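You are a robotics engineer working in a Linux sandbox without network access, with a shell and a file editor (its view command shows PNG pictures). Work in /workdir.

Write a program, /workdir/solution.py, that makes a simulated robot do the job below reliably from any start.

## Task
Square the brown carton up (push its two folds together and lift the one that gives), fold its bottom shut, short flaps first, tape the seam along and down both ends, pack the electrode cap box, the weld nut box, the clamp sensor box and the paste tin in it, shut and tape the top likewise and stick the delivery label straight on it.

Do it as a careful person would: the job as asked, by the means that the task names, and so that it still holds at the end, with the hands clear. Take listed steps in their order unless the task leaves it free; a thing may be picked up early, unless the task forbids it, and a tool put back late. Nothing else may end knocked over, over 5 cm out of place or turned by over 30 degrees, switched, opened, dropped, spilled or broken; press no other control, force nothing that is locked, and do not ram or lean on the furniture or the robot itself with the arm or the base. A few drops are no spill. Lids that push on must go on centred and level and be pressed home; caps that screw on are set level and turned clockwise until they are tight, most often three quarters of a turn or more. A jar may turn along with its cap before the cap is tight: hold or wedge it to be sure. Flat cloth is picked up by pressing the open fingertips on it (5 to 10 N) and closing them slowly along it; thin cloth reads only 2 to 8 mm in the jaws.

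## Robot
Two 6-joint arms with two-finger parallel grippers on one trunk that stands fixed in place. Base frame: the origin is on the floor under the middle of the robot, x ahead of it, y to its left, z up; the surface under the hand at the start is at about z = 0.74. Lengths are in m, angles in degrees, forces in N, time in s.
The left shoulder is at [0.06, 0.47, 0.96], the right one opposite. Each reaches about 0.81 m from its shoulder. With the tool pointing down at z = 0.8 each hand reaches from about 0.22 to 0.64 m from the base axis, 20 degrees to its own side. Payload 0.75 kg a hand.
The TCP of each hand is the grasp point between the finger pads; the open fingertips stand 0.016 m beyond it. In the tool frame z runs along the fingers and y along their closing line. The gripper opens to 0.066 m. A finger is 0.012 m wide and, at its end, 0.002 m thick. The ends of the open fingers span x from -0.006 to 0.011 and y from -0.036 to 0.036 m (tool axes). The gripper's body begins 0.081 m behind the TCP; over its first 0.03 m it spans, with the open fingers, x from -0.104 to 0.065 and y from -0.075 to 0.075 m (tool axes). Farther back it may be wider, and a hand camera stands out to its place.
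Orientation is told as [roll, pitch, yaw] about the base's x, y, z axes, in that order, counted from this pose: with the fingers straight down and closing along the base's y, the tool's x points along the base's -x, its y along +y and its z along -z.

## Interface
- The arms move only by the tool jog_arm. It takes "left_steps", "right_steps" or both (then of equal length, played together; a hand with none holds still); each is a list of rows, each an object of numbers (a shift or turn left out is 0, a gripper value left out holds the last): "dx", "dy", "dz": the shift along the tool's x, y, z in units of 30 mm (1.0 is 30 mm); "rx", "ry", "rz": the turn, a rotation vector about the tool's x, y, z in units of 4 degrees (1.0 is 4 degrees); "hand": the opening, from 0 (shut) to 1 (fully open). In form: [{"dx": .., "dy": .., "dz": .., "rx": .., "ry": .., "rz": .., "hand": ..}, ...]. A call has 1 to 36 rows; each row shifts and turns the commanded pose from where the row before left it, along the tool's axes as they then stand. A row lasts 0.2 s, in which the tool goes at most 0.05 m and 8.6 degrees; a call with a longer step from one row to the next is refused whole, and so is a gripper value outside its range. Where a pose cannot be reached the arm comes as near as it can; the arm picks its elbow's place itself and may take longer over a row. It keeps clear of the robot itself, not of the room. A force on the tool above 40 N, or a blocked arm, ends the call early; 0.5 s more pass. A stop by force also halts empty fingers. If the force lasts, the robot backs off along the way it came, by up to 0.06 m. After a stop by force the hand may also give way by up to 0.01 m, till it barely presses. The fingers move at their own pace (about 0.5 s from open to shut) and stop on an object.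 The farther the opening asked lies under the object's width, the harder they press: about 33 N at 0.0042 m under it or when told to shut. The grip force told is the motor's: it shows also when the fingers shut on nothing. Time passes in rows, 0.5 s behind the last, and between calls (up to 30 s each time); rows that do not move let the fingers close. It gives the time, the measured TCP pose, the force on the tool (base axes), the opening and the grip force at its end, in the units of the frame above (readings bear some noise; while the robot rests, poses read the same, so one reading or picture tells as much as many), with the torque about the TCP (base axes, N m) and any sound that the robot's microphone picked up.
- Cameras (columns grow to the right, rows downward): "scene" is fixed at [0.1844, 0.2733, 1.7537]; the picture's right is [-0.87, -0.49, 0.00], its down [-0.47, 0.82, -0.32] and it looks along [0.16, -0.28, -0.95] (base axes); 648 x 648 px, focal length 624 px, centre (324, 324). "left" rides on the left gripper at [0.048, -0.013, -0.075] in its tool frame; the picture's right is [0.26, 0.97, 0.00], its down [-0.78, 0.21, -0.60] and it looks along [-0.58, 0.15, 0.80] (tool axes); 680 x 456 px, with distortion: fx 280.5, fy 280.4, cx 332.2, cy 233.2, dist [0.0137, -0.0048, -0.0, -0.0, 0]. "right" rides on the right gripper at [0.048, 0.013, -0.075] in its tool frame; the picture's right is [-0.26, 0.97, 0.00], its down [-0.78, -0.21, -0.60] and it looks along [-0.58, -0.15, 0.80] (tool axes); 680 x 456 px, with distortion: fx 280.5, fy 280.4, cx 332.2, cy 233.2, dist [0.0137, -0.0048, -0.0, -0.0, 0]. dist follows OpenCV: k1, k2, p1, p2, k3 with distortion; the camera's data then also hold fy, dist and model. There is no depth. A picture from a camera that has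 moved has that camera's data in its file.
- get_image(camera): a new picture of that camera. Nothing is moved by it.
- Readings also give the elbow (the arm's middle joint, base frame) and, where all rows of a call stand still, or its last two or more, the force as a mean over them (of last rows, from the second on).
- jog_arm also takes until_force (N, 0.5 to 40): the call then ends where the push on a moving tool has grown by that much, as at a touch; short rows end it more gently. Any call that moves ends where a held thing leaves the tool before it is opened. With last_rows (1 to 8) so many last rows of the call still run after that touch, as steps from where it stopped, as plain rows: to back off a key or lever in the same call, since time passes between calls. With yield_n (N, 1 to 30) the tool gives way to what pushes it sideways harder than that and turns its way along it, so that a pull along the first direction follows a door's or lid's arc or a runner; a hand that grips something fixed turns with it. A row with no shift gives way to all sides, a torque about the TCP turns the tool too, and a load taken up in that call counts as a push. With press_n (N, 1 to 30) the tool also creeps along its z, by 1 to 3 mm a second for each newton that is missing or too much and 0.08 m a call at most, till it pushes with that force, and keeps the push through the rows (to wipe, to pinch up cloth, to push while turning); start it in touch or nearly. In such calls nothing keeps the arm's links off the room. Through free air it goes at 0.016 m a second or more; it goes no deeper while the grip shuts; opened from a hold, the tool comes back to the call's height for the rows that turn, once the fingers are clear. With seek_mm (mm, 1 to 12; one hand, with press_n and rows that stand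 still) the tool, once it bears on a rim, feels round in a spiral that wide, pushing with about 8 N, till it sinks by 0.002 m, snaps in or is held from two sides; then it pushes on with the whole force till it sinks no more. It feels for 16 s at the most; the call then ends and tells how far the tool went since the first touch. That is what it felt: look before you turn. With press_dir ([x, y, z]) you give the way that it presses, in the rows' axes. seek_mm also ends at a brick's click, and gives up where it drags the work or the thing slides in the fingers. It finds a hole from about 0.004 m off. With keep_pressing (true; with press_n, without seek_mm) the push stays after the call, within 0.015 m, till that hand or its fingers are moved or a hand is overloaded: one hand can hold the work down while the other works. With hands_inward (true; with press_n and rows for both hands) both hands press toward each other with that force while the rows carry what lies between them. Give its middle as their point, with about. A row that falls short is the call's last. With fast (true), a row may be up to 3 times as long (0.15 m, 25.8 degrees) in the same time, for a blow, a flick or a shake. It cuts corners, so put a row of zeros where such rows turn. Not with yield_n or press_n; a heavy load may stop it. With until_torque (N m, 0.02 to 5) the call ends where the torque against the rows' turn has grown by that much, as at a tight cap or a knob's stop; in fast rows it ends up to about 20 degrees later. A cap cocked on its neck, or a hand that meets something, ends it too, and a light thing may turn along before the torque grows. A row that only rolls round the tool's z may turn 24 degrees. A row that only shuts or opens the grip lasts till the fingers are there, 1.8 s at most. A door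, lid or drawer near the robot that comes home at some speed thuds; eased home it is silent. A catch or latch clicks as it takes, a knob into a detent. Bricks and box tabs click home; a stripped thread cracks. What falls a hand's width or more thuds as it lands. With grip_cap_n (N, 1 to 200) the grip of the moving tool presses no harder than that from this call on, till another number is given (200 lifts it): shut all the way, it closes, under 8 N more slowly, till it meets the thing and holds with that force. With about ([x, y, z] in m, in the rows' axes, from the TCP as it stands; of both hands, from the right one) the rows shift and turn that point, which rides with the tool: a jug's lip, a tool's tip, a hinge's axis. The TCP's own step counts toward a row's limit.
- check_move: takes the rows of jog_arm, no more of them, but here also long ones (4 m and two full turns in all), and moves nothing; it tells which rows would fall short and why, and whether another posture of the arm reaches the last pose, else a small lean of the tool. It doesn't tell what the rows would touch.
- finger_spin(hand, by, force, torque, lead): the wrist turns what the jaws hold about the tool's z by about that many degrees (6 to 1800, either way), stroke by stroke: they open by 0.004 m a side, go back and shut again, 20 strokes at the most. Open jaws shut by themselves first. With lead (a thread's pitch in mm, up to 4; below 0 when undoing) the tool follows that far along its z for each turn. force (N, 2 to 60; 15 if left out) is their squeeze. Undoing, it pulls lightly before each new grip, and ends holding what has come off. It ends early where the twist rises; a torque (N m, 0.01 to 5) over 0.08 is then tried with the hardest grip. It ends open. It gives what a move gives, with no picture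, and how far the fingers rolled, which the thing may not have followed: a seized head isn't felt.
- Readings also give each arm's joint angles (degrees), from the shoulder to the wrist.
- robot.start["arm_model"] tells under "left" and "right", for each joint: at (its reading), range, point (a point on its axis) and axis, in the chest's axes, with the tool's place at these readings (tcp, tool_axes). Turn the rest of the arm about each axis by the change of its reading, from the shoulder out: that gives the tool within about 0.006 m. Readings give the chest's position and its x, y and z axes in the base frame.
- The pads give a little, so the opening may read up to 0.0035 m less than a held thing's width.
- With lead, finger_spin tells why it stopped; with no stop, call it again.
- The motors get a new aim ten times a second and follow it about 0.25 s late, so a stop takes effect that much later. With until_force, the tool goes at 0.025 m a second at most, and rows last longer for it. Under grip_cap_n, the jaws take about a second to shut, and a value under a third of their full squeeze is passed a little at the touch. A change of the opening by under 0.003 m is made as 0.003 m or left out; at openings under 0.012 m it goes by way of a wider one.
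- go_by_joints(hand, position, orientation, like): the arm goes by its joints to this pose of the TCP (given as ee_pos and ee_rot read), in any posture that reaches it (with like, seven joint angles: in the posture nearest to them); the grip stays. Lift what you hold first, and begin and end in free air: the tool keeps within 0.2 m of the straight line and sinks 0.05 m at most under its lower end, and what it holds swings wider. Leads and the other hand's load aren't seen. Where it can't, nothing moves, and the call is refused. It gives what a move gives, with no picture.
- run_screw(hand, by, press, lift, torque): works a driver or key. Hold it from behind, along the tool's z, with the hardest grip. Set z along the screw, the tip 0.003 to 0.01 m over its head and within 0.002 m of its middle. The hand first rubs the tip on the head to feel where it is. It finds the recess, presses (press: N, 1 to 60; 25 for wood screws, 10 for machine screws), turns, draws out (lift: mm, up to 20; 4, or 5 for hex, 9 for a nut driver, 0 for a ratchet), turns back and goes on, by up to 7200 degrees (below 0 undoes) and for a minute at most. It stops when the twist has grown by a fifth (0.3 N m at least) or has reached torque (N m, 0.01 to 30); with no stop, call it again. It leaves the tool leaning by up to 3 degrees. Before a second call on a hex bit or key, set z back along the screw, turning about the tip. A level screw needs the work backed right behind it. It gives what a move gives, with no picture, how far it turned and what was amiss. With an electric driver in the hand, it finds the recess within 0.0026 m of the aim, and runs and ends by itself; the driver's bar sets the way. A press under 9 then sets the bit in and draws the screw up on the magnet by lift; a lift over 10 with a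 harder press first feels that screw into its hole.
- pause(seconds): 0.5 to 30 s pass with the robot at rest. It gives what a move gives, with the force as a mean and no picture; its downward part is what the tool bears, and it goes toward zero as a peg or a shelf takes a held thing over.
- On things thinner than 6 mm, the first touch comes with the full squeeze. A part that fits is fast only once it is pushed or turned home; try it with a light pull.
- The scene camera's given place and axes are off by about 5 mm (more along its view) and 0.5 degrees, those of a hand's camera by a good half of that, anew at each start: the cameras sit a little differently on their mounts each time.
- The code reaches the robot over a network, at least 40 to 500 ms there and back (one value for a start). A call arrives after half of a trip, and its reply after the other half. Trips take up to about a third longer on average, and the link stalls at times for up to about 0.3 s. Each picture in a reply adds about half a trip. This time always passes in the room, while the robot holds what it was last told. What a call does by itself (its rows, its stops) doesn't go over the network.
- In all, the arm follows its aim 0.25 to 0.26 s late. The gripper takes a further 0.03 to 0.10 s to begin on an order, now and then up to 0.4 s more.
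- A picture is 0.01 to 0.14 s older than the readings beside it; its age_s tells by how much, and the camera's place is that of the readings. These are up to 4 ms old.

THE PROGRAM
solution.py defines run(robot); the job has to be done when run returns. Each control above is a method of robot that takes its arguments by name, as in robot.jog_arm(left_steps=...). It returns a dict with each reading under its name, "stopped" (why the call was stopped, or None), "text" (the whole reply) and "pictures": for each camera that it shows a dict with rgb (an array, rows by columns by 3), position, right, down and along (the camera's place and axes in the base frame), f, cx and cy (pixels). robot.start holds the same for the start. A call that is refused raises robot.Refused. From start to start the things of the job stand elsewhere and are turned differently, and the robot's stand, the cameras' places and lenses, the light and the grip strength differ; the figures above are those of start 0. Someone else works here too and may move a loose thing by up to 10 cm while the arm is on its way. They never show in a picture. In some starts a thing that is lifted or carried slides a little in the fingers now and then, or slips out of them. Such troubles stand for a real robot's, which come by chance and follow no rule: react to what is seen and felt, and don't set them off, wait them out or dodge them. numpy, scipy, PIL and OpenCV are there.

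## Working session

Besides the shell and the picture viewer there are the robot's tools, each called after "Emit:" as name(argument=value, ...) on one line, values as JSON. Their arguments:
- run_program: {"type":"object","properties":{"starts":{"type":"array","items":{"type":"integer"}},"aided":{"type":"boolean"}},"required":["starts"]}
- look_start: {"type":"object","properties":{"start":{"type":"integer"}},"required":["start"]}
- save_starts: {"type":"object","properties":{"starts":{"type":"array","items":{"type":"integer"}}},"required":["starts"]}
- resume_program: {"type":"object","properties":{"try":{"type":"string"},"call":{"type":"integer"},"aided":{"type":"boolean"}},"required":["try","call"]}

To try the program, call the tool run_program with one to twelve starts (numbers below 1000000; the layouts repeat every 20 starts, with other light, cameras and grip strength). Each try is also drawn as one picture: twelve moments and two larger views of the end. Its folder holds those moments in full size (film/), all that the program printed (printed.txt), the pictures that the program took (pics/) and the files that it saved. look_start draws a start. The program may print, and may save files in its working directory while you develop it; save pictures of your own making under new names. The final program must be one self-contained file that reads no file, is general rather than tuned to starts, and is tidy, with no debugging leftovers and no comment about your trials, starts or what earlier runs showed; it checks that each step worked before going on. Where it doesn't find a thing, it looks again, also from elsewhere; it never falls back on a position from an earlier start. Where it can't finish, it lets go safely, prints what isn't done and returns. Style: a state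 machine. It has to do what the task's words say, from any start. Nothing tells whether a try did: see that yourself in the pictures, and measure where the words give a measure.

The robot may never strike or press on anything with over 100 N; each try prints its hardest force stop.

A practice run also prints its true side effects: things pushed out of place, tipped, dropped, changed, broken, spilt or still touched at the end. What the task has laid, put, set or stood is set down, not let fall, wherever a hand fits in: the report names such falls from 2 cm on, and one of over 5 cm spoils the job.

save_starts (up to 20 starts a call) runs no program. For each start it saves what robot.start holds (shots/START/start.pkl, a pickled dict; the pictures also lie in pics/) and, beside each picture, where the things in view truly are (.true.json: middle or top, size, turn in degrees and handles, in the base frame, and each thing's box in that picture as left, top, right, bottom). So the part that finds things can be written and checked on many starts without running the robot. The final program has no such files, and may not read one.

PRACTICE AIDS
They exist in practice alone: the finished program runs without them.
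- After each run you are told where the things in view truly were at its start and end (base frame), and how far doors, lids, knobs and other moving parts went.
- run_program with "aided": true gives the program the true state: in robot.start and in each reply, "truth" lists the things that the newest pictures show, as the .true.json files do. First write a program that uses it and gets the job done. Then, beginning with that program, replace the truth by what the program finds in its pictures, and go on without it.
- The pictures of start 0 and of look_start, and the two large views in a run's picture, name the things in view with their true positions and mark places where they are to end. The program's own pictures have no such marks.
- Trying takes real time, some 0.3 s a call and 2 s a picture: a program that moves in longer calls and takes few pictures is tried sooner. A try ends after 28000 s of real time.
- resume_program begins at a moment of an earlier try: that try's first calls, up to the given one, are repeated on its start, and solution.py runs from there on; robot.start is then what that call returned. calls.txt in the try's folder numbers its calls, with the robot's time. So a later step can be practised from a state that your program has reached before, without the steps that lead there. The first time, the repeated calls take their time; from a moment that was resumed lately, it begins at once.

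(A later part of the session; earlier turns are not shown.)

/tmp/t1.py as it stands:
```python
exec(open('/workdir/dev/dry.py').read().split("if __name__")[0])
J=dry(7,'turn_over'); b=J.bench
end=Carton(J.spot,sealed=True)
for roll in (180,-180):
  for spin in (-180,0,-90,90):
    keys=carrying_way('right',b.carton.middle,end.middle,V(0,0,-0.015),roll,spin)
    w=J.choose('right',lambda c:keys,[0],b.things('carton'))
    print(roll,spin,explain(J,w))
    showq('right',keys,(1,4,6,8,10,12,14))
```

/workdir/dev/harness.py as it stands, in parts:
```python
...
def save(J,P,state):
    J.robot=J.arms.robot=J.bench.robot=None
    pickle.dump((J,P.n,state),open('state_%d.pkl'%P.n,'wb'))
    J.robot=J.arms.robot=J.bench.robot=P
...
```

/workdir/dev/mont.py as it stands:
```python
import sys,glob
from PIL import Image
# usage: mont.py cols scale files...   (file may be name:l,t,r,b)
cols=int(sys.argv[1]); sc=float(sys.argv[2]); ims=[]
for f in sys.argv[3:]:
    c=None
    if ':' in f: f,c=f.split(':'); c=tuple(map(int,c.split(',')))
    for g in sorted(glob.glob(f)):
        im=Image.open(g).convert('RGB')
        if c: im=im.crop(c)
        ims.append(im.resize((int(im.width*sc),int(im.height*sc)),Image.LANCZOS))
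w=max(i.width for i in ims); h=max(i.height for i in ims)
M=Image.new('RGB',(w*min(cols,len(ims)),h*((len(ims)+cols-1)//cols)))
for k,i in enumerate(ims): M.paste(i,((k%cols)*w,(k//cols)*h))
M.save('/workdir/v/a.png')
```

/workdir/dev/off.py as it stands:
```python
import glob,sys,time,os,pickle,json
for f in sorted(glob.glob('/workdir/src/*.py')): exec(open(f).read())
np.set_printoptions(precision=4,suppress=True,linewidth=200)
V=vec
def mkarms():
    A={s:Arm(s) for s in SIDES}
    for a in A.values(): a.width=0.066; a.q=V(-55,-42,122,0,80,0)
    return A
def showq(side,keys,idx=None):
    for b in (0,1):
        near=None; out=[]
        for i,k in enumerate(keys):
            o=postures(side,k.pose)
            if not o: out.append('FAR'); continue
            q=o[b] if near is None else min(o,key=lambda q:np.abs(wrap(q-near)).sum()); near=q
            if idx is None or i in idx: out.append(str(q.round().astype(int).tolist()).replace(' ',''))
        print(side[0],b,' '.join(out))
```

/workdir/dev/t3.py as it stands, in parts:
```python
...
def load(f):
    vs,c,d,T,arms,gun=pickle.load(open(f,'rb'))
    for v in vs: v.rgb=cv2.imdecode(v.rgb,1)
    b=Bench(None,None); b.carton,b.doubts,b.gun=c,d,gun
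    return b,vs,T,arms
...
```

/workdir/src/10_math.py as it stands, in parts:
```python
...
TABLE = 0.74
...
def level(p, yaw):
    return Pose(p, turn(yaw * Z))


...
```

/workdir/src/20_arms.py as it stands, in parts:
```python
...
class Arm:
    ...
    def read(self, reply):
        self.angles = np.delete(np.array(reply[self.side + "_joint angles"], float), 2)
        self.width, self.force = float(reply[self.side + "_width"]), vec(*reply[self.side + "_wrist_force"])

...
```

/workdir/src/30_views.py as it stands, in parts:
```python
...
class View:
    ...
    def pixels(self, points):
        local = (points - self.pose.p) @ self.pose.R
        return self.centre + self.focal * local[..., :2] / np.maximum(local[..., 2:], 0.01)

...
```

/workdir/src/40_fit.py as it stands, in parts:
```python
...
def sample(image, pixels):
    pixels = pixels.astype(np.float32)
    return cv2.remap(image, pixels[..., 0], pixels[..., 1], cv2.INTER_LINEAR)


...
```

```bash
cd /workdir; sed -n '/^class Carton/,$p' src/15_solids.py; cat dev/harness.py; cat dev/x2.py 2>/dev/null || cat x2.py; cat dev/b.sh
```

```text
class Carton:
    """The carton on the table. In its own axes x runs across it, y along it and z through its two ends.

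    `place` is (x, y, yaw) of its middle. Lying, its +z end faces the robot. `spread` is the angle between
    the front and the left wall: 0 when flat, 90 when square. `flaps` holds the angles of the flaps at the
    +z end, 0 when open and 90 when shut; `sealed` tells whether the other end is shut.
    """

    def __init__(self, place, lying=False, spread=90.0, sealed=False, flaps=(0, 0, 0, 0)):
        self.place, self.lying, self.spread, self.sealed = np.array(place, float), lying, spread, sealed
        self.flaps = np.array(flaps, float)
        rise = CARD + WIDTH / 2 * sind(spread) if lying else HALF_HEIGHT if sealed else HINGE["front"] + FLAP["front"]
        self.middle = level((*place[:2], TABLE + rise), place[2])
        self.pose = self.middle @ Pose(R=turn(-90 * lying * Y))

    def changed(self, **changes):
        return Carton(**{name: changes.get(name, getattr(self, name)) for name in ("place", "lying", "spread", "sealed", "flaps")})

    def fold(self, name):
        """A fold between two walls, named by the wall that follows it."""
        across = WIDTH / 2 * vec(sind(self.spread), -cosd(self.spread), 0)
        x, y = {"front": (-1, 1), "right": (-1, -1), "back": (1, -1), "left": (1, 1)}[name]
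        return x * across + y * LENGTH / 2 * Y

    def wall(self, name):
        """The middle of a wall; x points out of the carton."""
        start, end = self.fold(name), self.fold(WALLS[(WALLS.index(name) + 1) % 4])
        R = axes_zy(Z, end - start)
        return self.pose @ Pose((start + end) / 2 + R[:, 0] * CARD / 2, R)

    def underside(self):
        """The level pose of the wall on which it lies."""
        return Pose((*self.wall("front").p[:2], TABLE), self.middle.R)

    def opened(self, underside, spread):
        """The carton as it would lie on that underside."""
        return self.changed(place=(*underside(0, -WIDTH / 2 * cosd(spread), 0)[:2], place_of(underside)[2]), spread=spread)

    def flap(self, end, name, angle=None):
        """The middle of a flap's crease; x points out of its outer face and z toward its free edge."""
        if angle is None:
            angle = self.flaps[WALLS.index(name)] if end > 0 else 90 * self.sealed
        return self.wall(name) @ Pose(R=np.diag([1.0, end, end])) @ Pose(HINGE[name] * Z, turn(-angle * Y))

    def label_place(self, along):
        """Where the label is to be: on the near long flap, in line with the seam, so far from its middle."""
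        return self.pose @ level((-0.041, along, HALF_HEIGHT), -90)

    def is_flat(self):
        return bool(self.spread < 6)

    def way_out(self):
        """The shift that takes it out from under the robot's beam, if it lies there."""
        depth = BEAM_FRONT - np.vstack(self.pieces())[:, 0].min()
        return (depth + 0.015) * (depth > 0) * X

    def holds(self, point):
        return self.sealed and np.all(np.abs(self.pose.inverse()(point)) < (HALF_WIDTH, HALF_LENGTH, HALF_HEIGHT))

    def short_flaps_in(self):
        return min(self.flaps[1], self.flaps[3]) > 68

    def solids(self):
        panels = []
        for name in WALLS:
            long = name in ("front", "back")
            panels.append(Solid(self.wall(name), (CARD, LENGTH if long else WIDTH, HEIGHT)))
            panels += [Solid(self.flap(end, name) @ Pose(FLAP[name] / 2 * Z), (CARD, LENGTH if long else WIDTH - 0.006, FLAP[name]))
                       for end in (1, -1)]
        return panels

    def pieces(self):
        return [panel.corners() for panel in self.solids()]


# ======== development harness
import sys
TRACE={}; OUT=sys.stdout
import pickle, sys, types, traceback, time, glob, os
np.set_printoptions(precision=3, suppress=True, linewidth=200)
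def mm(v): return str(np.round(np.asarray(v)*1000).astype(int).tolist()).replace(' ','')
def dg(v): return str(np.round(np.asarray(v)).astype(int).tolist()).replace(' ','')
def pl(p): return '(%d,%d,%.1f)'%(round(p[0]*1000),round(p[1]*1000),p[2])
class Proxy:
    def __init__(s, robot): s.r=robot; s.n=0; s.t=0; s.Refused=robot.Refused; s.start=robot.start; s.truth={}; s.last=None; s.pics=0
    def __getattr__(s, name):
        f=getattr(s.r,name)
        def call(**k):
            s.n+=1
            r=f(**k); s.last=r if 'left_wrist_force' in r else s.last; s.t=r.get('time',s.t)
            if name=='get_image': s.pics+=1
            for t in r.get('truth') or []: s.truth[t['name']]=t
            if r.get('stopped'): print('   STOP #%d t%d'%(s.n,s.t),r['stopped'],'F',dg(r['left_wrist_force']),dg(r['right_wrist_force']))
            for l in r['text'].split('\n'):
                if 'heard' in l or 'short' in l or 'left the' in l or 'slid' in l: print('   NOTE #%d t%d'%(s.n,s.t),l[:200])
            return r
        return call
def true_carton(T):
    try:
        w=[np.array(T[n]['centre']) for n in ('brown carton','brown carton back wall','brown carton left wall')]
    except KeyError: return '?'
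    c=(w[0]+w[1])/2; d=w[2]-c
    s='%s z%d'%(pl([c[0],c[1],heading(d)-90]),c[2]*1000)
    s+=' sp%s'%T['brown carton left wall'].get('now')
    for e in ('bottom','top'):
        a=[T.get('brown carton %s %s flap'%(n,e),{}).get('now') or 0 for n in WALLS]
        if max(np.abs(a))>2: s+=' %s%s'%(e[0],dg(a))
    return s.replace(', ',',')
def hook(J,P):
    b=J.bench
    def wrapf(name,show):
        f=getattr(Bench,name)
        def g(self,*a):
            if name in ('find_carton','find_grip','find_gun') and len(a[0])<5:
                vs=[copy.copy(v) for v in a[0]]
                for v in vs: v.maps={}; v.rgb=cv2.imencode('.png',v.rgb)[1]
                pickle.dump((vs,self.carton,self.doubts,dict(P.truth),{n:(self.arms[n].pose,self.arms[n].solids()) for n in SIDES},self.gun),open('%s_%d.pkl'%(name[5:],P.n),'wb'))
            r=f(self,*a)
            try: print('   #%d t%d %s %s %s'%(P.n,P.t,name[5:],'ok' if r else 'NO',show(r,*a)))
            except Exception as e: print('   log',name,repr(e))
            return r
        setattr(Bench,name,g)
    def tr(n):
        t=P.truth.get(n)
        return '' if not t else '| %s %s'%(mm(t['centre']),t.get('yaw'))
    def sc(r,*a):
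        c=b.carton; return '%s sp%.0f %s'%(pl(c.place),c.spread,dg(c.flaps))+(' | '+true_carton(P.truth) if P.truth else '')
    wrapf('find_carton',sc); wrapf('find_flat_carton',sc)
    wrapf('find_item',lambda r,it,v:'%s %s %s'%(it.name[:5],pl(place_of(it.pose)),tr(it.name)))
    wrapf('find_gun',lambda r,v:'%s %s'%(pl(place_of(b.gun)),str(P.truth.get('red tape gun',{}).get('handles',''))[:150]))
    wrapf('find_label',lambda r,v:'%s %s'%(pl(place_of(b.label)),tr('delivery label')))
    wrapf('find_grip',lambda r,v,g:'%s %s'%(mm((g.inverse()@r).p),rotvec((g.inverse()@r).R).round(1)))
    en=Hands.enter
    def enter(self,*ways):
        print('   #%d enter'%P.n,*['%s %.1f %s'%(w.side[0],w.merit,short(w.choice)) for w in ways]); en(self,*ways)
    Hands.enter=enter
def trace(J,P,every=1,cams=('scene',)):
    fo=Arms.follow
    def follow(self,**tr):
        n=len(next(iter(tr.values())))
        for i in range(0,n,every):
            fo(self,**{s:k[i:i+every] for s,k in tr.items()}); snap(J,*cams)
            print('     #%d k%d'%(P.n,min(i+every,n)-1),*['%s%s e%s F%s w%.1f'%(s[0],mm(self[s].pose.p),mm(self[s].pose.p-self[s].goal.p),dg(P.last[s+'_wrist_force']),self[s].width*1000) for s in tr],true_carton(P.truth))
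    Arms.follow=follow
    return lambda: setattr(Arms,'follow',fo)
def short(c):
    if isinstance(c,Pose): return 'P'+mm(c.p)+dg(to_euler(c.R))
    if isinstance(c,(tuple,list)): return '('+','.join(map(short,c))+')'
    return '%.3g'%c if isinstance(c,(float,int,np.number)) else str(c)
def register():
    m=types.ModuleType('sol'); m.__dict__.update(globals()); sys.modules['sol']=m
    for v in list(globals().values()):
        if isinstance(v,type) and v.__module__==Pose.__module__ and v is not Pose: v.__module__='sol'
    Pose.__module__='sol'
def save(J,P,state):
    J.robot=J.arms.robot=J.bench.robot=None
    pickle.dump((J,P.n,state),open('state_%d.pkl'%P.n,'wb'))
    J.robot=J.arms.robot=J.bench.robot=P
def snap(J,*cams):
    for c in cams or ('scene',): J.bench.robot.get_image(camera=c)
def run(robot):
    sys.stdout=open('log.txt','w',buffering=1)
    register(); P=Proxy(robot); state='survey'
    if RESUME:
        J,P.n,state=pickle.load(open('/workdir/runs/%s/state_%d.pkl'%RESUME[:2],'rb'))
        J.robot=J.arms.robot=J.bench.robot=P; J.arms.note(robot.start)
        for k,v in Job(P).__dict__.items(): J.__dict__.setdefault(k,v)
        J.arms.__dict__.setdefault('sounds',Counter())
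        for s in SIDES:
            if J.arms[s].load.thing is None: J.arms[s].load=NOTHING
        if len(RESUME)>2: state=RESUME[2]
    else: J=Job(P); J.robot=P
    hook(J,P); step=Job.step; t0=time.process_time()
    def stepped(self,state):
        print('#%d t%d cpu%d pic%d == %s'%(P.n,P.t,time.process_time()-t0,P.pics,state)); save(self,P,state)
        if state in UNTIL and (not RESUME or P.n>RESUME[1]): raise SystemExit
        undo=trace(self,P,*TRACE[state]) if state in TRACE else lambda:0
        try:
            r=step(self,state); undo(); return r
        except (Failed,robot.Refused) as e:
            print('   FAILED #%d'%P.n,e,[f.name for f in traceback.extract_tb(e.__traceback__)][2:])
            if not RECOVER: snap(self,'scene','left','right'); print(true_carton(P.truth)); raise SystemExit
            raise
    Job.step=stepped
    try: J.run(state)
    except SystemExit: pass
    except Exception: traceback.print_exc(file=sys.stdout)
    print('end #%d t%d cpu%d'%(P.n,P.t,time.process_time()-t0)); sys.stdout=OUT
def _tr(name):
    f=getattr(Hands,name)
    def g(self,*w):
        f(self,*w)
        if sys._getframe(1).f_code.co_name in ('square','carry','fold_short','fold_long','roll','tape','lay_label','hold_shut'):
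            snap(self); print('    #%d %s'%(self.robot.n,name[0]),true_carton(self.robot.truth),dg(self.arms.left.force),dg(self.arms.right.force))
    setattr(Hands,name,g)
_tr('follow'); _tr('shift')
#!/bin/bash
# b.sh "RESUME" "UNTIL" RECOVER ["python line"] [extra.py] : development build
cd /workdir; { cat src/*.py dev/harness.py; [ -n "$5" ] && cat dev/$5; echo "RESUME=${1:-None}"; echo "UNTIL='$2'.split()"; echo "RECOVER=${3:-0}"; echo "$4"; } > solution.py; python3 -m py_compile solution.py
```

```bash
cd /workdir; grep -n -v "^    #" runs/119_start34/log.txt | grep -n -B14 -A16 -m1 "FAILED" | cut -c1-190; ls runs/119_start34 | tr '\n' ' ' | cut -c1-1500; grep -l "has missed the [ewcp]" runs/1[01]*/log.txt
```

```text
86-118:   #300 enter l 1.0 P[0,0,8][0,0,0]
87-119:   #303 t654 item ok paste (405,129,0.0) | [404,131,758] 112.0
88-120:   #306 enter l 1.0 P[265,45,758][180,0,180]
89-121:   #317 enter r 1.0 P[0,0,8][0,0,120]
90-122:   #321 t694 item ok paste (265,43,0.0) | [266,44,758] 111.0
91-123:   #324 enter r 0.5 (330,5)
92-124:#334 t723 cpu24 pic118 == pack
93-125:   #336 t723 item ok paste (367,-261,-14.6) | [370,-258,766] 98.0
94-126:   #341 t733 carton ok (395,-196,16.2) sp92 [0,0,1,3] | (396,-195,16.9) z792 sp87.7 b[90,90,90,90]
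95-127:   #341 enter l 0.6 P[0,0,10][0,0,180]
96-128:   #344 t737 item ok elect (281,202,-179.6) | [280,203,754] 1.0
97-129:   #347 enter l 1.0 P[265,45,754][180,0,0]
98-130:   #358 enter r 1.0 P[0,0,10][0,0,180]
99-131:   #361 t769 item ok elect (264,42,179.5) | [265,44,754] 0.0
100:132:   FAILED #363 the right hand has missed the electrode cap box ['pack', 'take']
101-133:pack: the right hand has missed the electrode cap box
102-134:#363 t774 cpu25 pic127 == recover
103-135:#366 t778 cpu25 pic127 == pack
104-136:   #371 t788 carton ok (395,-196,16.2) sp92 [-1,0,1,-5] | (396,-195,16.9) z792 sp87.7 b[90,90,90,90]
105-137:   #372 enter r 1.0 P[0,0,10][0,0,180]
106-138:   #375 t799 item NO elect (264,42,179.5) | [263,79,760] -1.0
107-139:   #378 t804 item ok elect (264,99,-1.2) | [263,79,760] -1.0
108-140:   #378 enter r -inf None
109-141:   FAILED #378 the right hand cannot get at its work ['pack', 'take', 'approach_item', 'approach', 'enter', 'enter']
110-142:pack: the right hand cannot get at its work
111-143:#378 t804 cpu26 pic134 == recover
112-144:#378 t804 cpu26 pic134 == pack
113-145:   #383 t814 carton ok (395,-196,16.3) sp92 [0,0,1,-7] | (396,-195,16.9) z792 sp87.7 b[90,90,90,90]
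114-146:   #383 enter l 1.0 P[0,0,10][0,0,0]
115-147:   #386 t818 item ok elect (263,81,-1.2) | [263,79,760] -1.0
116-148:   #386 enter l 1.0 P[0,0,10][0,0,0]
calls.txt carton_107.pkl carton_112.pkl carton_138.pkl carton_143.pkl carton_151.pkl carton_156.pkl carton_166.pkl carton_169.pkl carton_180.pkl carton_189.pkl carton_208.pkl carton_240.pkl carton_250.pkl carton_259.pkl carton_300.pkl carton_341.pkl carton_371.pkl carton_383.pkl carton_405.pkl carton_428.pkl carton_437.pkl film film.png grip_204.pkl grip_208.pkl gun_192.pkl gun_195.pkl gun_37.pkl gun_40.pkl gun_448.pkl gun_451.pkl gun_455.pkl gun_465.pkl log.txt pics printed.txt solution.py state_0.pkl state_107.pkl state_133.pkl state_146.pkl state_166.pkl state_189.pkl state_198.pkl state_204.pkl state_227.pkl state_235.pkl state_245.pkl state_254.pkl state_293.pkl state_334.pkl state_34.pkl state_363.pkl state_366.pkl state_378.pkl state_397.pkl state_400.pkl state_423.pkl state_432.pkl state_442.pkl state_445.pkl state_465.pkl state_63.pkl state_80.pkl 
runs/102_start12/log.txt
runs/102_start4/log.txt
runs/102_start8/log.txt
runs/112_start13/log.txt
runs/112_start19/log.txt
runs/113_start25/log.txt
runs/113_start39/log.txt
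runs/119_start26/log.txt
runs/119_start33/log.txt
runs/119_start34/log.txt
```

```bash
cd /workdir; for r in 102_start12 102_start4 102_start8 112_start13 112_start19 113_start25 113_start39 119_start26 119_start33; do echo "== $r $(tail -2 runs/$r/log.txt | head -1 | cut -c1-60)"; grep -v "^    #" runs/$r/log.txt | grep -B2 -A12 -m1 "FAILED.*has missed the [ewcp]" | grep "item \|FAILED\|enter" | cut -c1-120 | head -7; done; ls runs/119_start34/pics | sed -n '120,150p' | tr '\n' ' '; grep -n "item\|FAILED" runs/119_start34/log.txt | tail -22 | cut -c1-150
```

```text
== 102_start12 not done: pack the electrode cap box, pack the weld nut box,
   #228 enter l 0.6 P[0,0,7][15,0,0]
   #231 t507 item ok clamp (270,74,-5.5) | [275,72,757] -5.0
   FAILED #233 the left hand has missed the clamp sensor box ['pack', 'move_item', 'take']
   #241 enter l 0.6 P[0,0,7][15,0,0]
   #244 t525 item ok clamp (271,78,-5.7) | [275,76,757] -5.0
   FAILED #246 the left hand has missed the clamp sensor box ['pack', 'move_item', 'take']
   #254 enter l 0.5 P[0,0,7][15,0,0]
== 102_start4 done
   #327 enter l 1.0 P[0,0,9][0,0,0]
   #330 t707 item ok weld  (344,271,62.6) | [335,270,759] -117.0
   FAILED #332 the left hand has missed the weld nut box ['pack', 'move_item', 'take']
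   #340 enter l 1.0 P[0,0,9][0,0,180]
   #343 t726 item ok weld  (418,328,58.7) | [408,328,759] -121.0
   #343 enter l 0.1 P[0,0,9][0,-55,180]
   #346 t730 item ok weld  (417,329,58.6) | [408,328,759] -121.0
== 102_start8 done
   #257 enter r 1.0 P[0,0,10][0,0,0]
   #260 t596 item ok elect (258,49,0.0) | [253,48,754] 0.0
   FAILED #262 the right hand has missed the electrode cap box ['pack', 'take']
   #271 enter r 1.0 P[0,0,10][0,0,0]
   #274 t626 item ok elect (315,16,3.0) | [310,15,754] 3.0
   #274 enter r -0.1 P[0,0,10][0,0,180]
   FAILED #274 the right hand cannot get at its work ['pack', 'take', 'approach_item', 'approach', 'enter', 'enter']
== 112_start13 not done: square the carton up, shut and tape the bottom, pa
   #47 enter l 1.0 P[0,0,9][0,0,0]
   #50 t140 item ok weld  (282,169,39.1) | [282,168,759] 39.0
   FAILED #52 the left hand has missed the weld nut box ['clear', 'move_item', 'take']
   #55 enter l 0.9 P[0,0,9][0,0,180]
   #58 t157 item NO weld  (282,169,39.1) | [307,244,759] 38.0
   #61 t161 item ok weld  (308,242,37.8) | [307,244,759] 38.0
   #61 enter l 1.0 P[0,0,9][0,0,180]
== 112_start19 not done: pack the electrode cap box, pack the weld nut box,
   #442 enter r 1.0 P[0,0,7][0,0,0]
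   #445 t954 item ok clamp (259,47,0.2) | [262,48,757] -180.0
   FAILED #447 the right hand has missed the clamp sensor box ['pack', 'take']
   #456 enter r 1.0 P[0,0,7][0,0,0]
   #459 t983 item ok clamp (284,-34,0.7) | [287,-33,757] -180.0
   #459 enter r -0.1 P[0,0,7][0,0,0]
   FAILED #459 the right hand cannot get at its work ['pack', 'take', 'approach_item', 'approach', 'enter', 'enter']
== 113_start25 not done: pack the weld nut box, shut and tape the top, stic
   #314 enter l 1.0 P[0,0,9][0,0,0]
   #317 t692 item ok weld  (357,168,100.1) | [356,170,759] 100.0
   FAILED #319 the left hand has missed the weld nut box ['pack', 'move_item', 'take']
   #327 enter l 1.0 P[0,0,9][0,0,180]
   #330 t712 item ok weld  (385,122,100.0) | [384,124,759] 100.0
   #330 enter l 0.1 P[0,0,9][15,25,180]
   #333 t715 item ok weld  (385,122,100.1) | [384,124,759] 100.0
== 113_start39 not done: pack the electrode cap box, pack the paste tin, sh
   #503 enter r 1.0 P[0,0,8][0,0,120]
   #507 t1149 item ok paste (266,48,0.0) | [268,48,758] 33.0
   FAILED #509 the right hand has missed the paste tin ['pack', 'take']
   #518 enter r 0.9 P[0,0,8][0,0,120]
   #521 t1186 item ok paste (508,212,0.0) | [277,-10,758] 34.0
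   #521 enter r -inf None
   FAILED #521 the right hand cannot get at its work ['pack', 'take', 'approach_item', 'approach', 'enter', 'enter']
== 119_start26 done
   #288 enter l 1.0 P[0,0,10][0,0,180]
   #291 t725 item ok elect (259,66,163.2) | [257,66,754] -17.0
   FAILED #293 the left hand has missed the electrode cap box ['pack', 'move_item', 'take']
   #301 enter l 1.0 P[0,0,10][0,-20,0]
   #304 t748 item NO elect (259,66,163.2) | [336,114,754] -15.0
   #307 t754 item ok elect (338,113,164.5) | [336,114,754] -15.0
   #307 enter l 0.8 P[0,0,10][0,0,0]
== 119_start33 done
   #438 enter l 1.0 P[0,0,8][0,0,0]
   #441 t923 item ok paste (394,299,0.0) | [392,299,758] 145.0
   FAILED #443 the left hand has missed the paste tin ['pack', 'move_item', 'take']
   #451 enter l 1.0 P[0,0,8][0,0,60]
   #454 t942 item NO paste (394,299,0.0) | [391,224,758] 145.0
   #457 t948 item ok paste (393,224,0.0) | [391,224,758] 145.0
   #457 enter l 1.0 P[0,0,8][0,0,60]
178_scene.png 179_left.json 179_left.png 180_right.json 180_right.png 183_scene.json 183_scene.png 185_scene.json 185_scene.png 189_scene.json 189_scene.png 190_right.json 190_right.png 192_scene.json 192_scene.png 193_right.json 193_right.png 195_scene.json 195_scene.png 198_scene.json 198_scene.png 200_scene.json 200_scene.png 203_scene.json 203_scene.png 204_left.json 204_left.png 206_scene.json 206_scene.png 208_scene.json 208_scene.png 128:   #344 t737 item ok elect (281,202,-179.6) | [280,203,754] 1.0
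131:   #361 t769 item ok elect (264,42,179.5) | [265,44,754] 0.0
132:   FAILED #363 the right hand has missed the electrode cap box ['pack', 'take']
138:   #375 t799 item NO elect (264,42,179.5) | [263,79,760] -1.0
139:   #378 t804 item ok elect (264,99,-1.2) | [263,79,760] -1.0
141:   FAILED #378 the right hand cannot get at its work ['pack', 'take', 'approach_item', 'approach', 'enter', 'enter']
147:   #386 t818 item ok elect (263,81,-1.2) | [263,79,760] -1.0
149:   #389 t820 item NO elect (263,81,-1.2) | [263,79,760] -1.0
150:   #392 t824 item ok elect (262,82,-0.9) | [263,79,760] -1.0
152:   #395 t828 item ok elect (264,83,-1.2) | [263,79,760] -1.0
153:   FAILED #397 the left hand has missed the electrode cap box ['pack', 'move_item', 'take']
159:   #408 t846 item NO elect (264,83,-1.2) | [263,82,760] -1.0
160:   #411 t850 item ok elect (263,60,-1.3) | [263,82,760] -1.0
162:   #414 t854 item NO elect (263,60,-1.3) | [263,82,760] -1.0
163:   #417 t858 item NO elect (263,60,-1.3) | [263,82,760] -1.0
164:   #420 t862 item NO elect (263,60,-1.3) | [263,82,760] -1.0
165:   #423 t866 item NO elect (263,60,-1.3) | [263,82,760] -1.0
166:   FAILED #423 the electrode cap box is not to be seen ['pack', 'move_item', 'take', 'approach_item', 'approach', 'look_round']
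172:   #432 t886 item ok elect (263,85,-1.5) | [263,82,760] -1.0
174:   FAILED #432 the right hand cannot get at its work ['pack', 'take', 'approach_item', 'approach', 'enter', 'enter']
180:   #440 t902 item ok elect (259,86,-1.4) | [263,82,760] -1.0
181:   FAILED #442 the left hand has missed the electrode cap box ['pack', 'move_item', 'take']
```

```bash
cd /workdir; ls runs/119_start34/pics/*.png | awk -F/ '{print $NF}' | awk -F_ '$1>=480 && $1<=560' | tr '\n' ' '; sed -n '383,390p' runs/119_start34/calls.txt | cut -c1-150; cat dev/t22.py | head -40; cat dev/t1.py | head -50
```

```text
482_scene.png 483_right.png 492_scene.png 493_right.png 383 815.2 s get_image
384 818.6 s jog_arm
385 818.7 s get_image
386 818.8 s get_image
387 820.3 s jog_arm
388 820.4 s get_image
389 820.5 s get_image
390 824.3 s jog_arm
exec(open("/workdir/dev/t20.py").read().rsplit("if __name__",1)[0])
cs=pickle.load(open('/workdir/dev/itemcases.pkl','rb'))
inside=lambda c:c['z']>{'elect':757,'weld':762,'clamp':760,'paste':762}[c['name']]
rng=np.random.default_rng(int(sys.argv[1])); T=Counter()
for c in cs[int(sys.argv[1])%2::2]:
    if '102_start4' in c['d']: continue
    J,item,vs=load(c)
    for mode,r in (('near',0.005),('mid',0.017),('far',0.08)):
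        if inside(c) and mode=='far': continue
        a=rng.uniform(0,360); k=c['true']+(r*cosd(a),r*sind(a),rng.normal(0,2 if mode=='near' else 6))
        item.pose=item.resting(k); ok=J.bench.find_item(item,vs); p=place_of(item.pose)
        e=norm((p-c['true'])[:2]); ey=0 if item.round else abs(wrap(p[2]-c['true'][2],180))
        res='NO' if not ok else 'good' if e<0.0095 and ey<6 else 'BAD'
        T[mode,inside(c),res]+=1
        if res!='good' and not (inside(c) and res=='BAD' and e<0.025): print(c['d'][-11:],c['n'],c['name'],mode,inside(c),res,p,c['pics'],'%.0f %.0f'%(e*1e3,ey))
print(sorted(T.items()))
exec(open('/workdir/dev/off.py').read())
from PIL import Image
import types
m=types.ModuleType('sol'); m.__dict__.update(globals()); sys.modules['sol']=m
def loadview(J,f):
    cam=f[:-4].split('_')[-1]
    j=json.load(open(f[:-4]+'.json')); j['rgb']=np.array(Image.open(f).convert('RGB'))
    v=View(cam,j)
    if cam in SIDES: v.angles=min(postures(cam,v.told@CAMERA_ON_TOOL[cam].inverse()),key=lambda q:-q[4])
    v.correct(J.bench.errors[cam]); v.table=J.bench.tones[cam]
    return v
if __name__=='__main__':
    d='/workdir/runs/094_start12/'
    J,n,st=pickle.load(open(d+'state_85.pkl','rb'))
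    vs=[loadview(J,d+'pics/'+f) for f in ('115_scene.png','117_right.png','116_left.png')]
    J.arms.left.angles=vs[2].angles
    g=J.arms.left.load.grip
    for sub_ in (vs[:2],vs[:1],vs[1:2],vs):
        J.bench.find_label_grip(sub_,g)
    g2=Pose(LABEL_PINCH+(0.004,0,0),turn(18*Z))@Pose(-LABEL_PINCH)@g
    r=J.bench.find_label_grip(vs[:2],g2); print(r.gap(g))
    c=J.bench.carton
    pl=level((*c.wall('back').p[:2], c.wall('back').p[2]+CARD/2), c.place[2]-90)
    vs=[loadview(J,d+'pics/'+f) for f in ('185_scene.png','186_right.png')]
    r=J.bench.find_stuck_label(vs,pl); print(place_of(pl),place_of(r))
```

```bash
cd /workdir; ls runs/119_start34/pics/*.png | awk -F/ '{print $NF}' | awk -F_ '$1>=380' | tr '\n' ' '; python dev/mont.py 2 1 runs/119_start34/pics/385_scene.png runs/119_start34/pics/386_left.png 2>&1 | tail -1
```

```text
388_scene.png 389_right.png 397_scene.png 398_left.png 399_right.png 402_scene.png 403_right.png 405_scene.png 406_right.png 409_scene.png 410_left.png 411_right.png 413_scene.png 414_left.png 416_scene.png 417_left.png 419_scene.png 420_left.png 422_scene.png 423_left.png 431_scene.png 432_left.png 433_right.png 435_scene.png 436_left.png 438_scene.png 439_left.png 441_scene.png 442_left.png 444_scene.png 445_left.png 447_scene.png 448_left.png 450_scene.png 451_left.png 454_scene.png 455_left.png 456_right.png 459_scene.png 460_right.png 463_scene.png 464_left.png 465_right.png 467_scene.png 468_left.png 475_scene.png 476_right.png 478_scene.png 479_right.png 482_scene.png 483_right.png 492_scene.png 493_right.png ValueError: max() iterable argument is empty
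```

```bash
cd /workdir; P=runs/119_start34/pics; python dev/mont.py 2 0.75 $P/402_scene.png $P/403_right.png $P/406_right.png $P/414_left.png 2>&1 | tail -1
```

```text
(no output)
```

View /workdir/v/a.png

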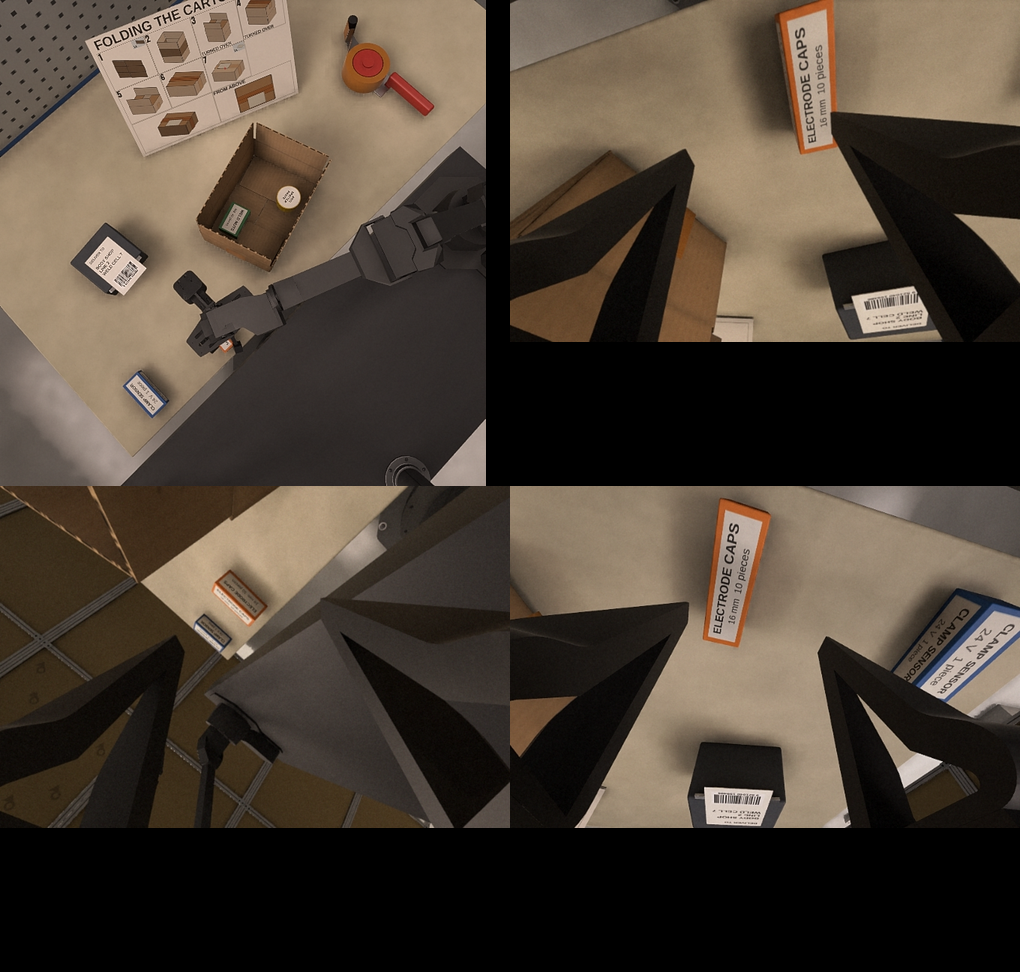

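```bash
cd /workdir; grep -n "gun \|FAILED\|==" runs/119_start32/log.txt | cut -c1-210 | sed -n '8,40p'; ls runs/119_start32/film; ls runs/119_start32/pics/*.png | tail -12 | tr '\n' ' '; grep -n -A3 "def place_of\|def drum\|^def level" src/*.py; sed -n 60,73p src/20_arms.py; sed -n 168,173p src/20_arms.py
```

```text
42:#117 t297 cpu94 pic47 == fold_short
51:#139 t335 cpu95 pic57 == fold_long
63:#162 t366 cpu96 pic69 == fetch_gun
64:   #165 t371 gun ok (402,-651,-8.0) [[0.4, -0.652, 0.769]]
66:   #169 t381 gun ok (401,-652,-7.5) [[0.4, -0.652, 0.769]]
67:#172 t389 cpu96 pic73 == seat_gun
70:#178 t403 cpu97 pic75 == tape
75:   FAILED #179 stopped in row 9 (right hand): the held thing left the tool; the commanded pose is now the measured one ['tape', 'enter', 'enter', 'enter', 'with_room', 'move', 'travel', 'play', 'jog', 'check
77:#179 t406 cpu97 pic75 == recover
78:#183 t412 cpu97 pic75 == fetch_gun
79:   #188 t421 gun NO (448,-452,108.9) [[0.403, -0.776, 0.761]]
80:   #191 t424 gun NO (448,-452,108.9) [[0.403, -0.776, 0.761]]
81:   #194 t429 gun NO (448,-452,108.9) [[0.403, -0.776, 0.761]]
82:   FAILED #194 the tape gun is not to be seen ['fetch_gun', 'take_gun', 'look_round']
83:fetch_gun: the tape gun is not to be seen
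84:#194 t429 cpu98 pic81 == recover
85:#195 t431 cpu98 pic81 == fetch_gun
86:   #198 t433 gun NO (448,-452,108.9) [[0.403, -0.776, 0.761]]
87:   #201 t436 gun NO (448,-452,108.9) [[0.403, -0.776, 0.761]]
88:   #204 t440 gun NO (448,-452,108.9) [[0.403, -0.776, 0.761]]
89:   FAILED #204 the tape gun is not to be seen ['fetch_gun', 'take_gun', 'look_round']
90:fetch_gun: the tape gun is not to be seen
91:#204 t440 cpu99 pic87 == recover
92:#205 t442 cpu99 pic87 == fetch_gun
93:   #208 t445 gun NO (448,-452,108.9) [[0.403, -0.776, 0.761]]
94:   #211 t448 gun NO (448,-452,108.9) [[0.403, -0.776, 0.761]]
95:   #214 t452 gun NO (448,-452,108.9) [[0.403, -0.776, 0.761]]
96:   FAILED #214 the tape gun is not to be seen ['fetch_gun', 'take_gun', 'look_round']
97:fetch_gun: the tape gun is not to be seen
98:#214 t452 cpu100 pic93 == recover
99:#215 t453 cpu100 pic93 == fetch_gun
100:   #218 t457 gun NO (448,-452,108.9) [[0.403, -0.776, 0.761]]
101:   #221 t460 gun NO (448,-452,108.9) [[0.403, -0.776, 0.761]]
00_0s.png
01_87s.png
02_178s.png
03_236s.png
04_339s.png
05_362s.png
06_425s.png
07_448s.png
08_469s.png
09_481s.png
10_494s.png
11_513s.png
runs/119_start32/pics/258_scene.png runs/119_start32/pics/259_right.png runs/119_start32/pics/261_scene.png runs/119_start32/pics/262_right.png runs/119_start32/pics/264_scene.png runs/119_start32/pics/265_right.png runs/119_start32/pics/268_scene.png runs/119_start32/pics/269_right.png runs/119_start32/pics/271_scene.png runs/119_start32/pics/272_right.png runs/119_start32/pics/274_scene.png runs/119_start32/pics/275_right.png src/10_math.py:109:def level(p, yaw):
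src/10_math.py-110-    return Pose(p, turn(yaw * Z))
src/10_math.py-111-
src/10_math.py-112-
src/10_math.py:113:def place_of(pose):
src/10_math.py-114-    """(x, y, yaw) of a level pose; None of None."""
src/10_math.py-115-    return pose and vec(*pose.p[:2], heading(pose.R[:, 0]))
src/10_math.py-116-
--
src/15_solids.py:30:def drum(middle, radius, height):
src/15_solids.py-31-    """Points round both ends of an upright cylinder."""
src/15_solids.py-32-    return np.array([(radius * cosd(a), radius * sind(a), z * height) for a in range(0, 360, 15) for z in (-0.5, 0.5)]) + middle
src/15_solids.py-33-
class Load:
    """A thing in a hand: the tool's pose in its axes, its width there, and its solids, centre of mass and working point."""

    def __init__(self, thing, grip, width, solids, mass=0.0, centre=(0, 0, 0), point=None):
        self.thing, self.grip, self.width, self.mass = thing, grip, width, mass
        held = grip.inverse()
        self.solids, self.centre = [solid.moved(held) for solid in solids], held(centre)
        self.point = FINGERTIP if point is None else held(point)
        self.skin = np.vstack([np.zeros((0, 3))] + [solid.skin(0.02) for solid in self.solids])


NOTHING = Load(None, Pose(), 0, [])


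    def idle(self):
        return self.load is NOTHING and not self.push.any()

    def has_lost_load(self):
        return self.width < self.load.width - 0.008
```

```bash
cd /workdir; P=runs/119_start32/pics; ls runs/119_start32/gun_*.pkl | tr '\n' ' '; python dev/mont.py 2 0.7 $P/259_right.png $P/262_right.png $P/265_right.png $P/275_right.png; ls runs/112_start2/pics/*.png | tail -4; ls runs/102_start9/pics/*.png | tail -4; grep -n "gun " runs/112_start2/log.txt runs/102_start9/log.txt | cut -c1-130 | head -20
```

```text
runs/119_start32/gun_165.pkl runs/119_start32/gun_169.pkl runs/119_start32/gun_188.pkl runs/119_start32/gun_191.pkl runs/119_start32/gun_194.pkl runs/119_start32/gun_198.pkl runs/119_start32/gun_201.pkl runs/119_start32/gun_204.pkl runs/119_start32/gun_208.pkl runs/119_start32/gun_211.pkl runs/119_start32/gun_214.pkl runs/119_start32/gun_218.pkl runs/119_start32/gun_221.pkl runs/119_start32/gun_224.pkl runs/119_start32/gun_228.pkl runs/119_start32/gun_231.pkl runs/119_start32/gun_234.pkl runs/119_start32/gun_238.pkl runs/119_start32/gun_241.pkl runs/119_start32/gun_244.pkl runs/119_start32/gun_248.pkl runs/119_start32/gun_251.pkl runs/119_start32/gun_254.pkl runs/112_start2/pics/567_scene.png
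runs/112_start2/pics/568_right.png
runs/112_start2/pics/570_scene.png
runs/112_start2/pics/571_right.png
runs/102_start9/pics/583_scene.png
runs/102_start9/pics/584_right.png
runs/102_start9/pics/586_scene.png
runs/102_start9/pics/587_right.png
runs/112_start2/log.txt:3:   #34 t88 gun ok (385,-628,-0.4) [[0.376, -0.627, 0.769]]
runs/112_start2/log.txt:66:   #178 t381 gun ok (385,-626,0.8) [[0.376, -0.627, 0.769]]
runs/112_start2/log.txt:68:   #181 t384 gun ok (384,-624,0.3) [[0.376, -0.627, 0.769]]
runs/112_start2/log.txt:160:   #450 t954 gun ok (340,-662,0.5) [[0.332, -0.663, 0.769]]
runs/112_start2/log.txt:162:   #454 t964 gun ok (340,-660,-0.5) [[0.332, -0.663, 0.769]]
runs/112_start2/log.txt:166:   FAILED #462 the tape gun is not to be seen in the hand ['seat_gun', 'see_grip']
runs/112_start2/log.txt:167:seat_gun: the tape gun is not to be seen in the hand
runs/112_start2/log.txt:177:   #477 t1016 gun NO (341,-661,-0.2) [[0.314, -0.762, 0.761]]
runs/112_start2/log.txt:178:   #480 t1019 gun NO (341,-661,-0.2) [[0.314, -0.762, 0.761]]
runs/112_start2/log.txt:179:   #483 t1022 gun NO (341,-661,-0.2) [[0.314, -0.762, 0.761]]
runs/112_start2/log.txt:180:   FAILED #483 the tape gun is not to be seen ['fetch_gun', 'take_gun', 'look_round']
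runs/112_start2/log.txt:181:fetch_gun: the tape gun is not to be seen
runs/112_start2/log.txt:184:   #487 t1026 gun NO (341,-661,-0.2) [[0.314, -0.762, 0.761]]
runs/112_start2/log.txt:185:   #490 t1029 gun NO (341,-661,-0.2) [[0.314, -0.762, 0.761]]
runs/112_start2/log.txt:186:   #493 t1032 gun NO (341,-661,-0.2) [[0.314, -0.762, 0.761]]
runs/112_start2/log.txt:187:   FAILED #493 the tape gun is not to be seen ['fetch_gun', 'take_gun', 'look_round']
runs/112_start2/log.txt:188:fetch_gun: the tape gun is not to be seen
runs/112_start2/log.txt:191:   #497 t1036 gun NO (341,-661,-0.2) [[0.314, -0.762, 0.761]]
runs/112_start2/log.txt:192:   #500 t1039 gun NO (341,-661,-0.2) [[0.314, -0.762, 0.761]]
runs/112_start2/log.txt:193:   #503 t1042 gun NO (341,-661,-0.2) [[0.314, -0.762, 0.761]]
```

View /workdir/v/a.png

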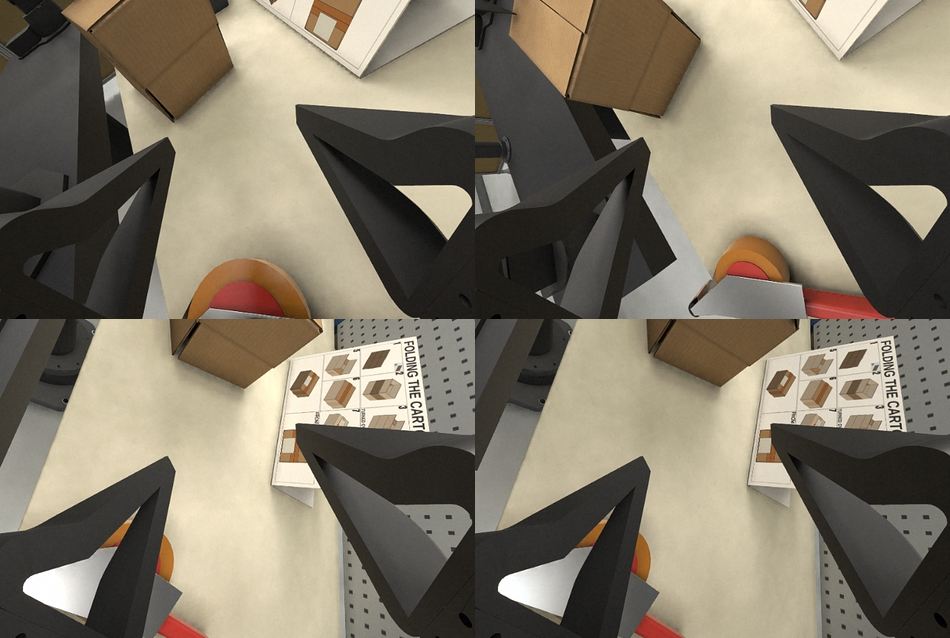

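```bash
cd /workdir; cat dev/t3.py | head -14; ls runs/112_start2/gun_* runs/102_start9/gun_* | tr '\n' ' '; cat > dev/t40.py <<'E'
exec(open('/workdir/dev/t3.py').read().split("if __name__")[0])
ims=[]
for f in sys.argv[1:]:
    b,vs,T,arms=load(f)
    t=T['red tape gun']; print(f,{k:v for k,v in t.items() if k not in('box',)})
    h=np.array(t['handles'][0]); yaw=t['yaw']
    G=level((*h[:2],0),yaw)
    for v in vs[1:]:
        g=np.stack([*np.meshgrid(np.arange(-0.12,0.3,0.001),np.arange(0.13,-0.13,-0.001)),np.full((260,420),TABLE+0.052)],-1)
        im=sample(v.rgb,v.pixels(G(g.reshape(-1,3)).reshape(g.shape))).copy()
        for x in range(20,420,50): im[::4,x]=(0,0,255)
        for y in range(30,260,50): im[y,::4]=(0,0,255)
        ims.append(im)
Image.fromarray(np.vstack([np.hstack(ims[i:i+2]) for i in range(0,len(ims),2)])).save('v/a.png')
E
sed -i '1a from PIL import Image' dev/t40.py; python dev/t40.py runs/112_start2/gun_477.pkl runs/112_start2/gun_480.pkl runs/112_start2/gun_483.pkl runs/119_start32/gun_191.pkl 2>&1 | cut -c1-400
```

```text
exec(open('/workdir/dev/t1.py').read().split("if __name__")[0])
def load(f):
    vs,c,d,T,arms,gun=pickle.load(open(f,'rb'))
    for v in vs: v.rgb=cv2.imdecode(v.rgb,1)
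    b=Bench(None,None); b.carton,b.doubts,b.gun=c,d,gun
    return b,vs,T,arms
if __name__=='__main__':
  for f in sys.argv[1:]:
    b,vs,T,arms=load(f); c=b.carton
    ok=b.find_carton(vs); print(f.split('/')[-2][4:],ok,np.round((b.carton.place-c.place)*(1000,1000,1),1),b.carton.flaps.round())
runs/102_start9/gun_215.pkl runs/102_start9/gun_218.pkl runs/102_start9/gun_37.pkl runs/102_start9/gun_40.pkl runs/102_start9/gun_493.pkl runs/102_start9/gun_497.pkl runs/102_start9/gun_514.pkl runs/102_start9/gun_517.pkl runs/102_start9/gun_520.pkl runs/102_start9/gun_524.pkl runs/102_start9/gun_527.pkl runs/102_start9/gun_530.pkl runs/102_start9/gun_534.pkl runs/102_start9/gun_537.pkl runs/102_start9/gun_540.pkl runs/102_start9/gun_544.pkl runs/102_start9/gun_547.pkl runs/102_start9/gun_550.pkl runs/102_start9/gun_554.pkl runs/102_start9/gun_557.pkl runs/102_start9/gun_560.pkl runs/112_start2/gun_178.pkl runs/112_start2/gun_181.pkl runs/112_start2/gun_450.pkl runs/112_start2/gun_454.pkl runs/112_start2/gun_477.pkl runs/112_start2/gun_480.pkl runs/112_start2/gun_483.pkl runs/112_start2/gun_487.pkl runs/112_start2/gun_490.pkl runs/112_start2/gun_493.pkl runs/112_start2/gun_497.pkl runs/112_start2/gun_500.pkl runs/112_start2/gun_503.pkl runs/112_start2/gun_507.pkl runs/112_start2/gun_510.pkl runs/112_start2/gun_513.pkl runs/112_start2/gun_517.pkl runs/112_start2/gun_520.pkl runs/112_start2/gun_523.pkl runs/112_start2/gun_527.pkl runs/112_start2/gun_530.pkl runs/112_start2/gun_533.pkl runs/112_start2/gun_537.pkl runs/112_start2/gun_540.pkl runs/112_start2/gun_543.pkl Traceback (most recent call last):
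  File "/workdir/dev/t40.py", line 1, in <module>
    exec(open('/workdir/dev/t3.py').read().split("if __name__")[0])
    ~~~~^^^^^^^^^^^^^^^^^^^^^^^^^^^^^^^^^^^^^^^^^^^^^^^^^^^^^^^^^^^
  File "<string>", line 1
    exec(open('/workdir/dev/t1.py').read().split("
                                                 ^
SyntaxError: unterminated string literal (detected at line 1)
```

```bash
cd /workdir; sed -i '1s/split("if __name__")/rsplit("if __name__",1)/' dev/t40.py; python dev/t40.py runs/112_start2/gun_477.pkl runs/112_start2/gun_480.pkl runs/112_start2/gun_483.pkl runs/102_start9/gun_514.pkl runs/102_start9/gun_517.pkl runs/102_start9/gun_520.pkl 2>&1 | cut -c1-330 | sed -n '1p;4p;7,$p'
```

```text
runs/112_start2/gun_477.pkl {'name': 'red tape gun', 'centre': [0.406, -0.786, 0.767], 'size': [0.307, 0.125, 0.058], 'yaw': -4.0, 'tilt': 176, 'foot_top_z': [0.727, 0.808], 'handles': [[0.314, -0.762, 0.761]]}
runs/102_start9/gun_514.pkl {'name': 'red tape gun', 'centre': [0.418, -0.725, 0.786], 'size': [0.307, 0.125, 0.058], 'yaw': -6.0, 'tilt': 90, 'foot_top_z': [0.706, 0.865], 'handles': [[0.328, -0.716, 0.758]]}
```

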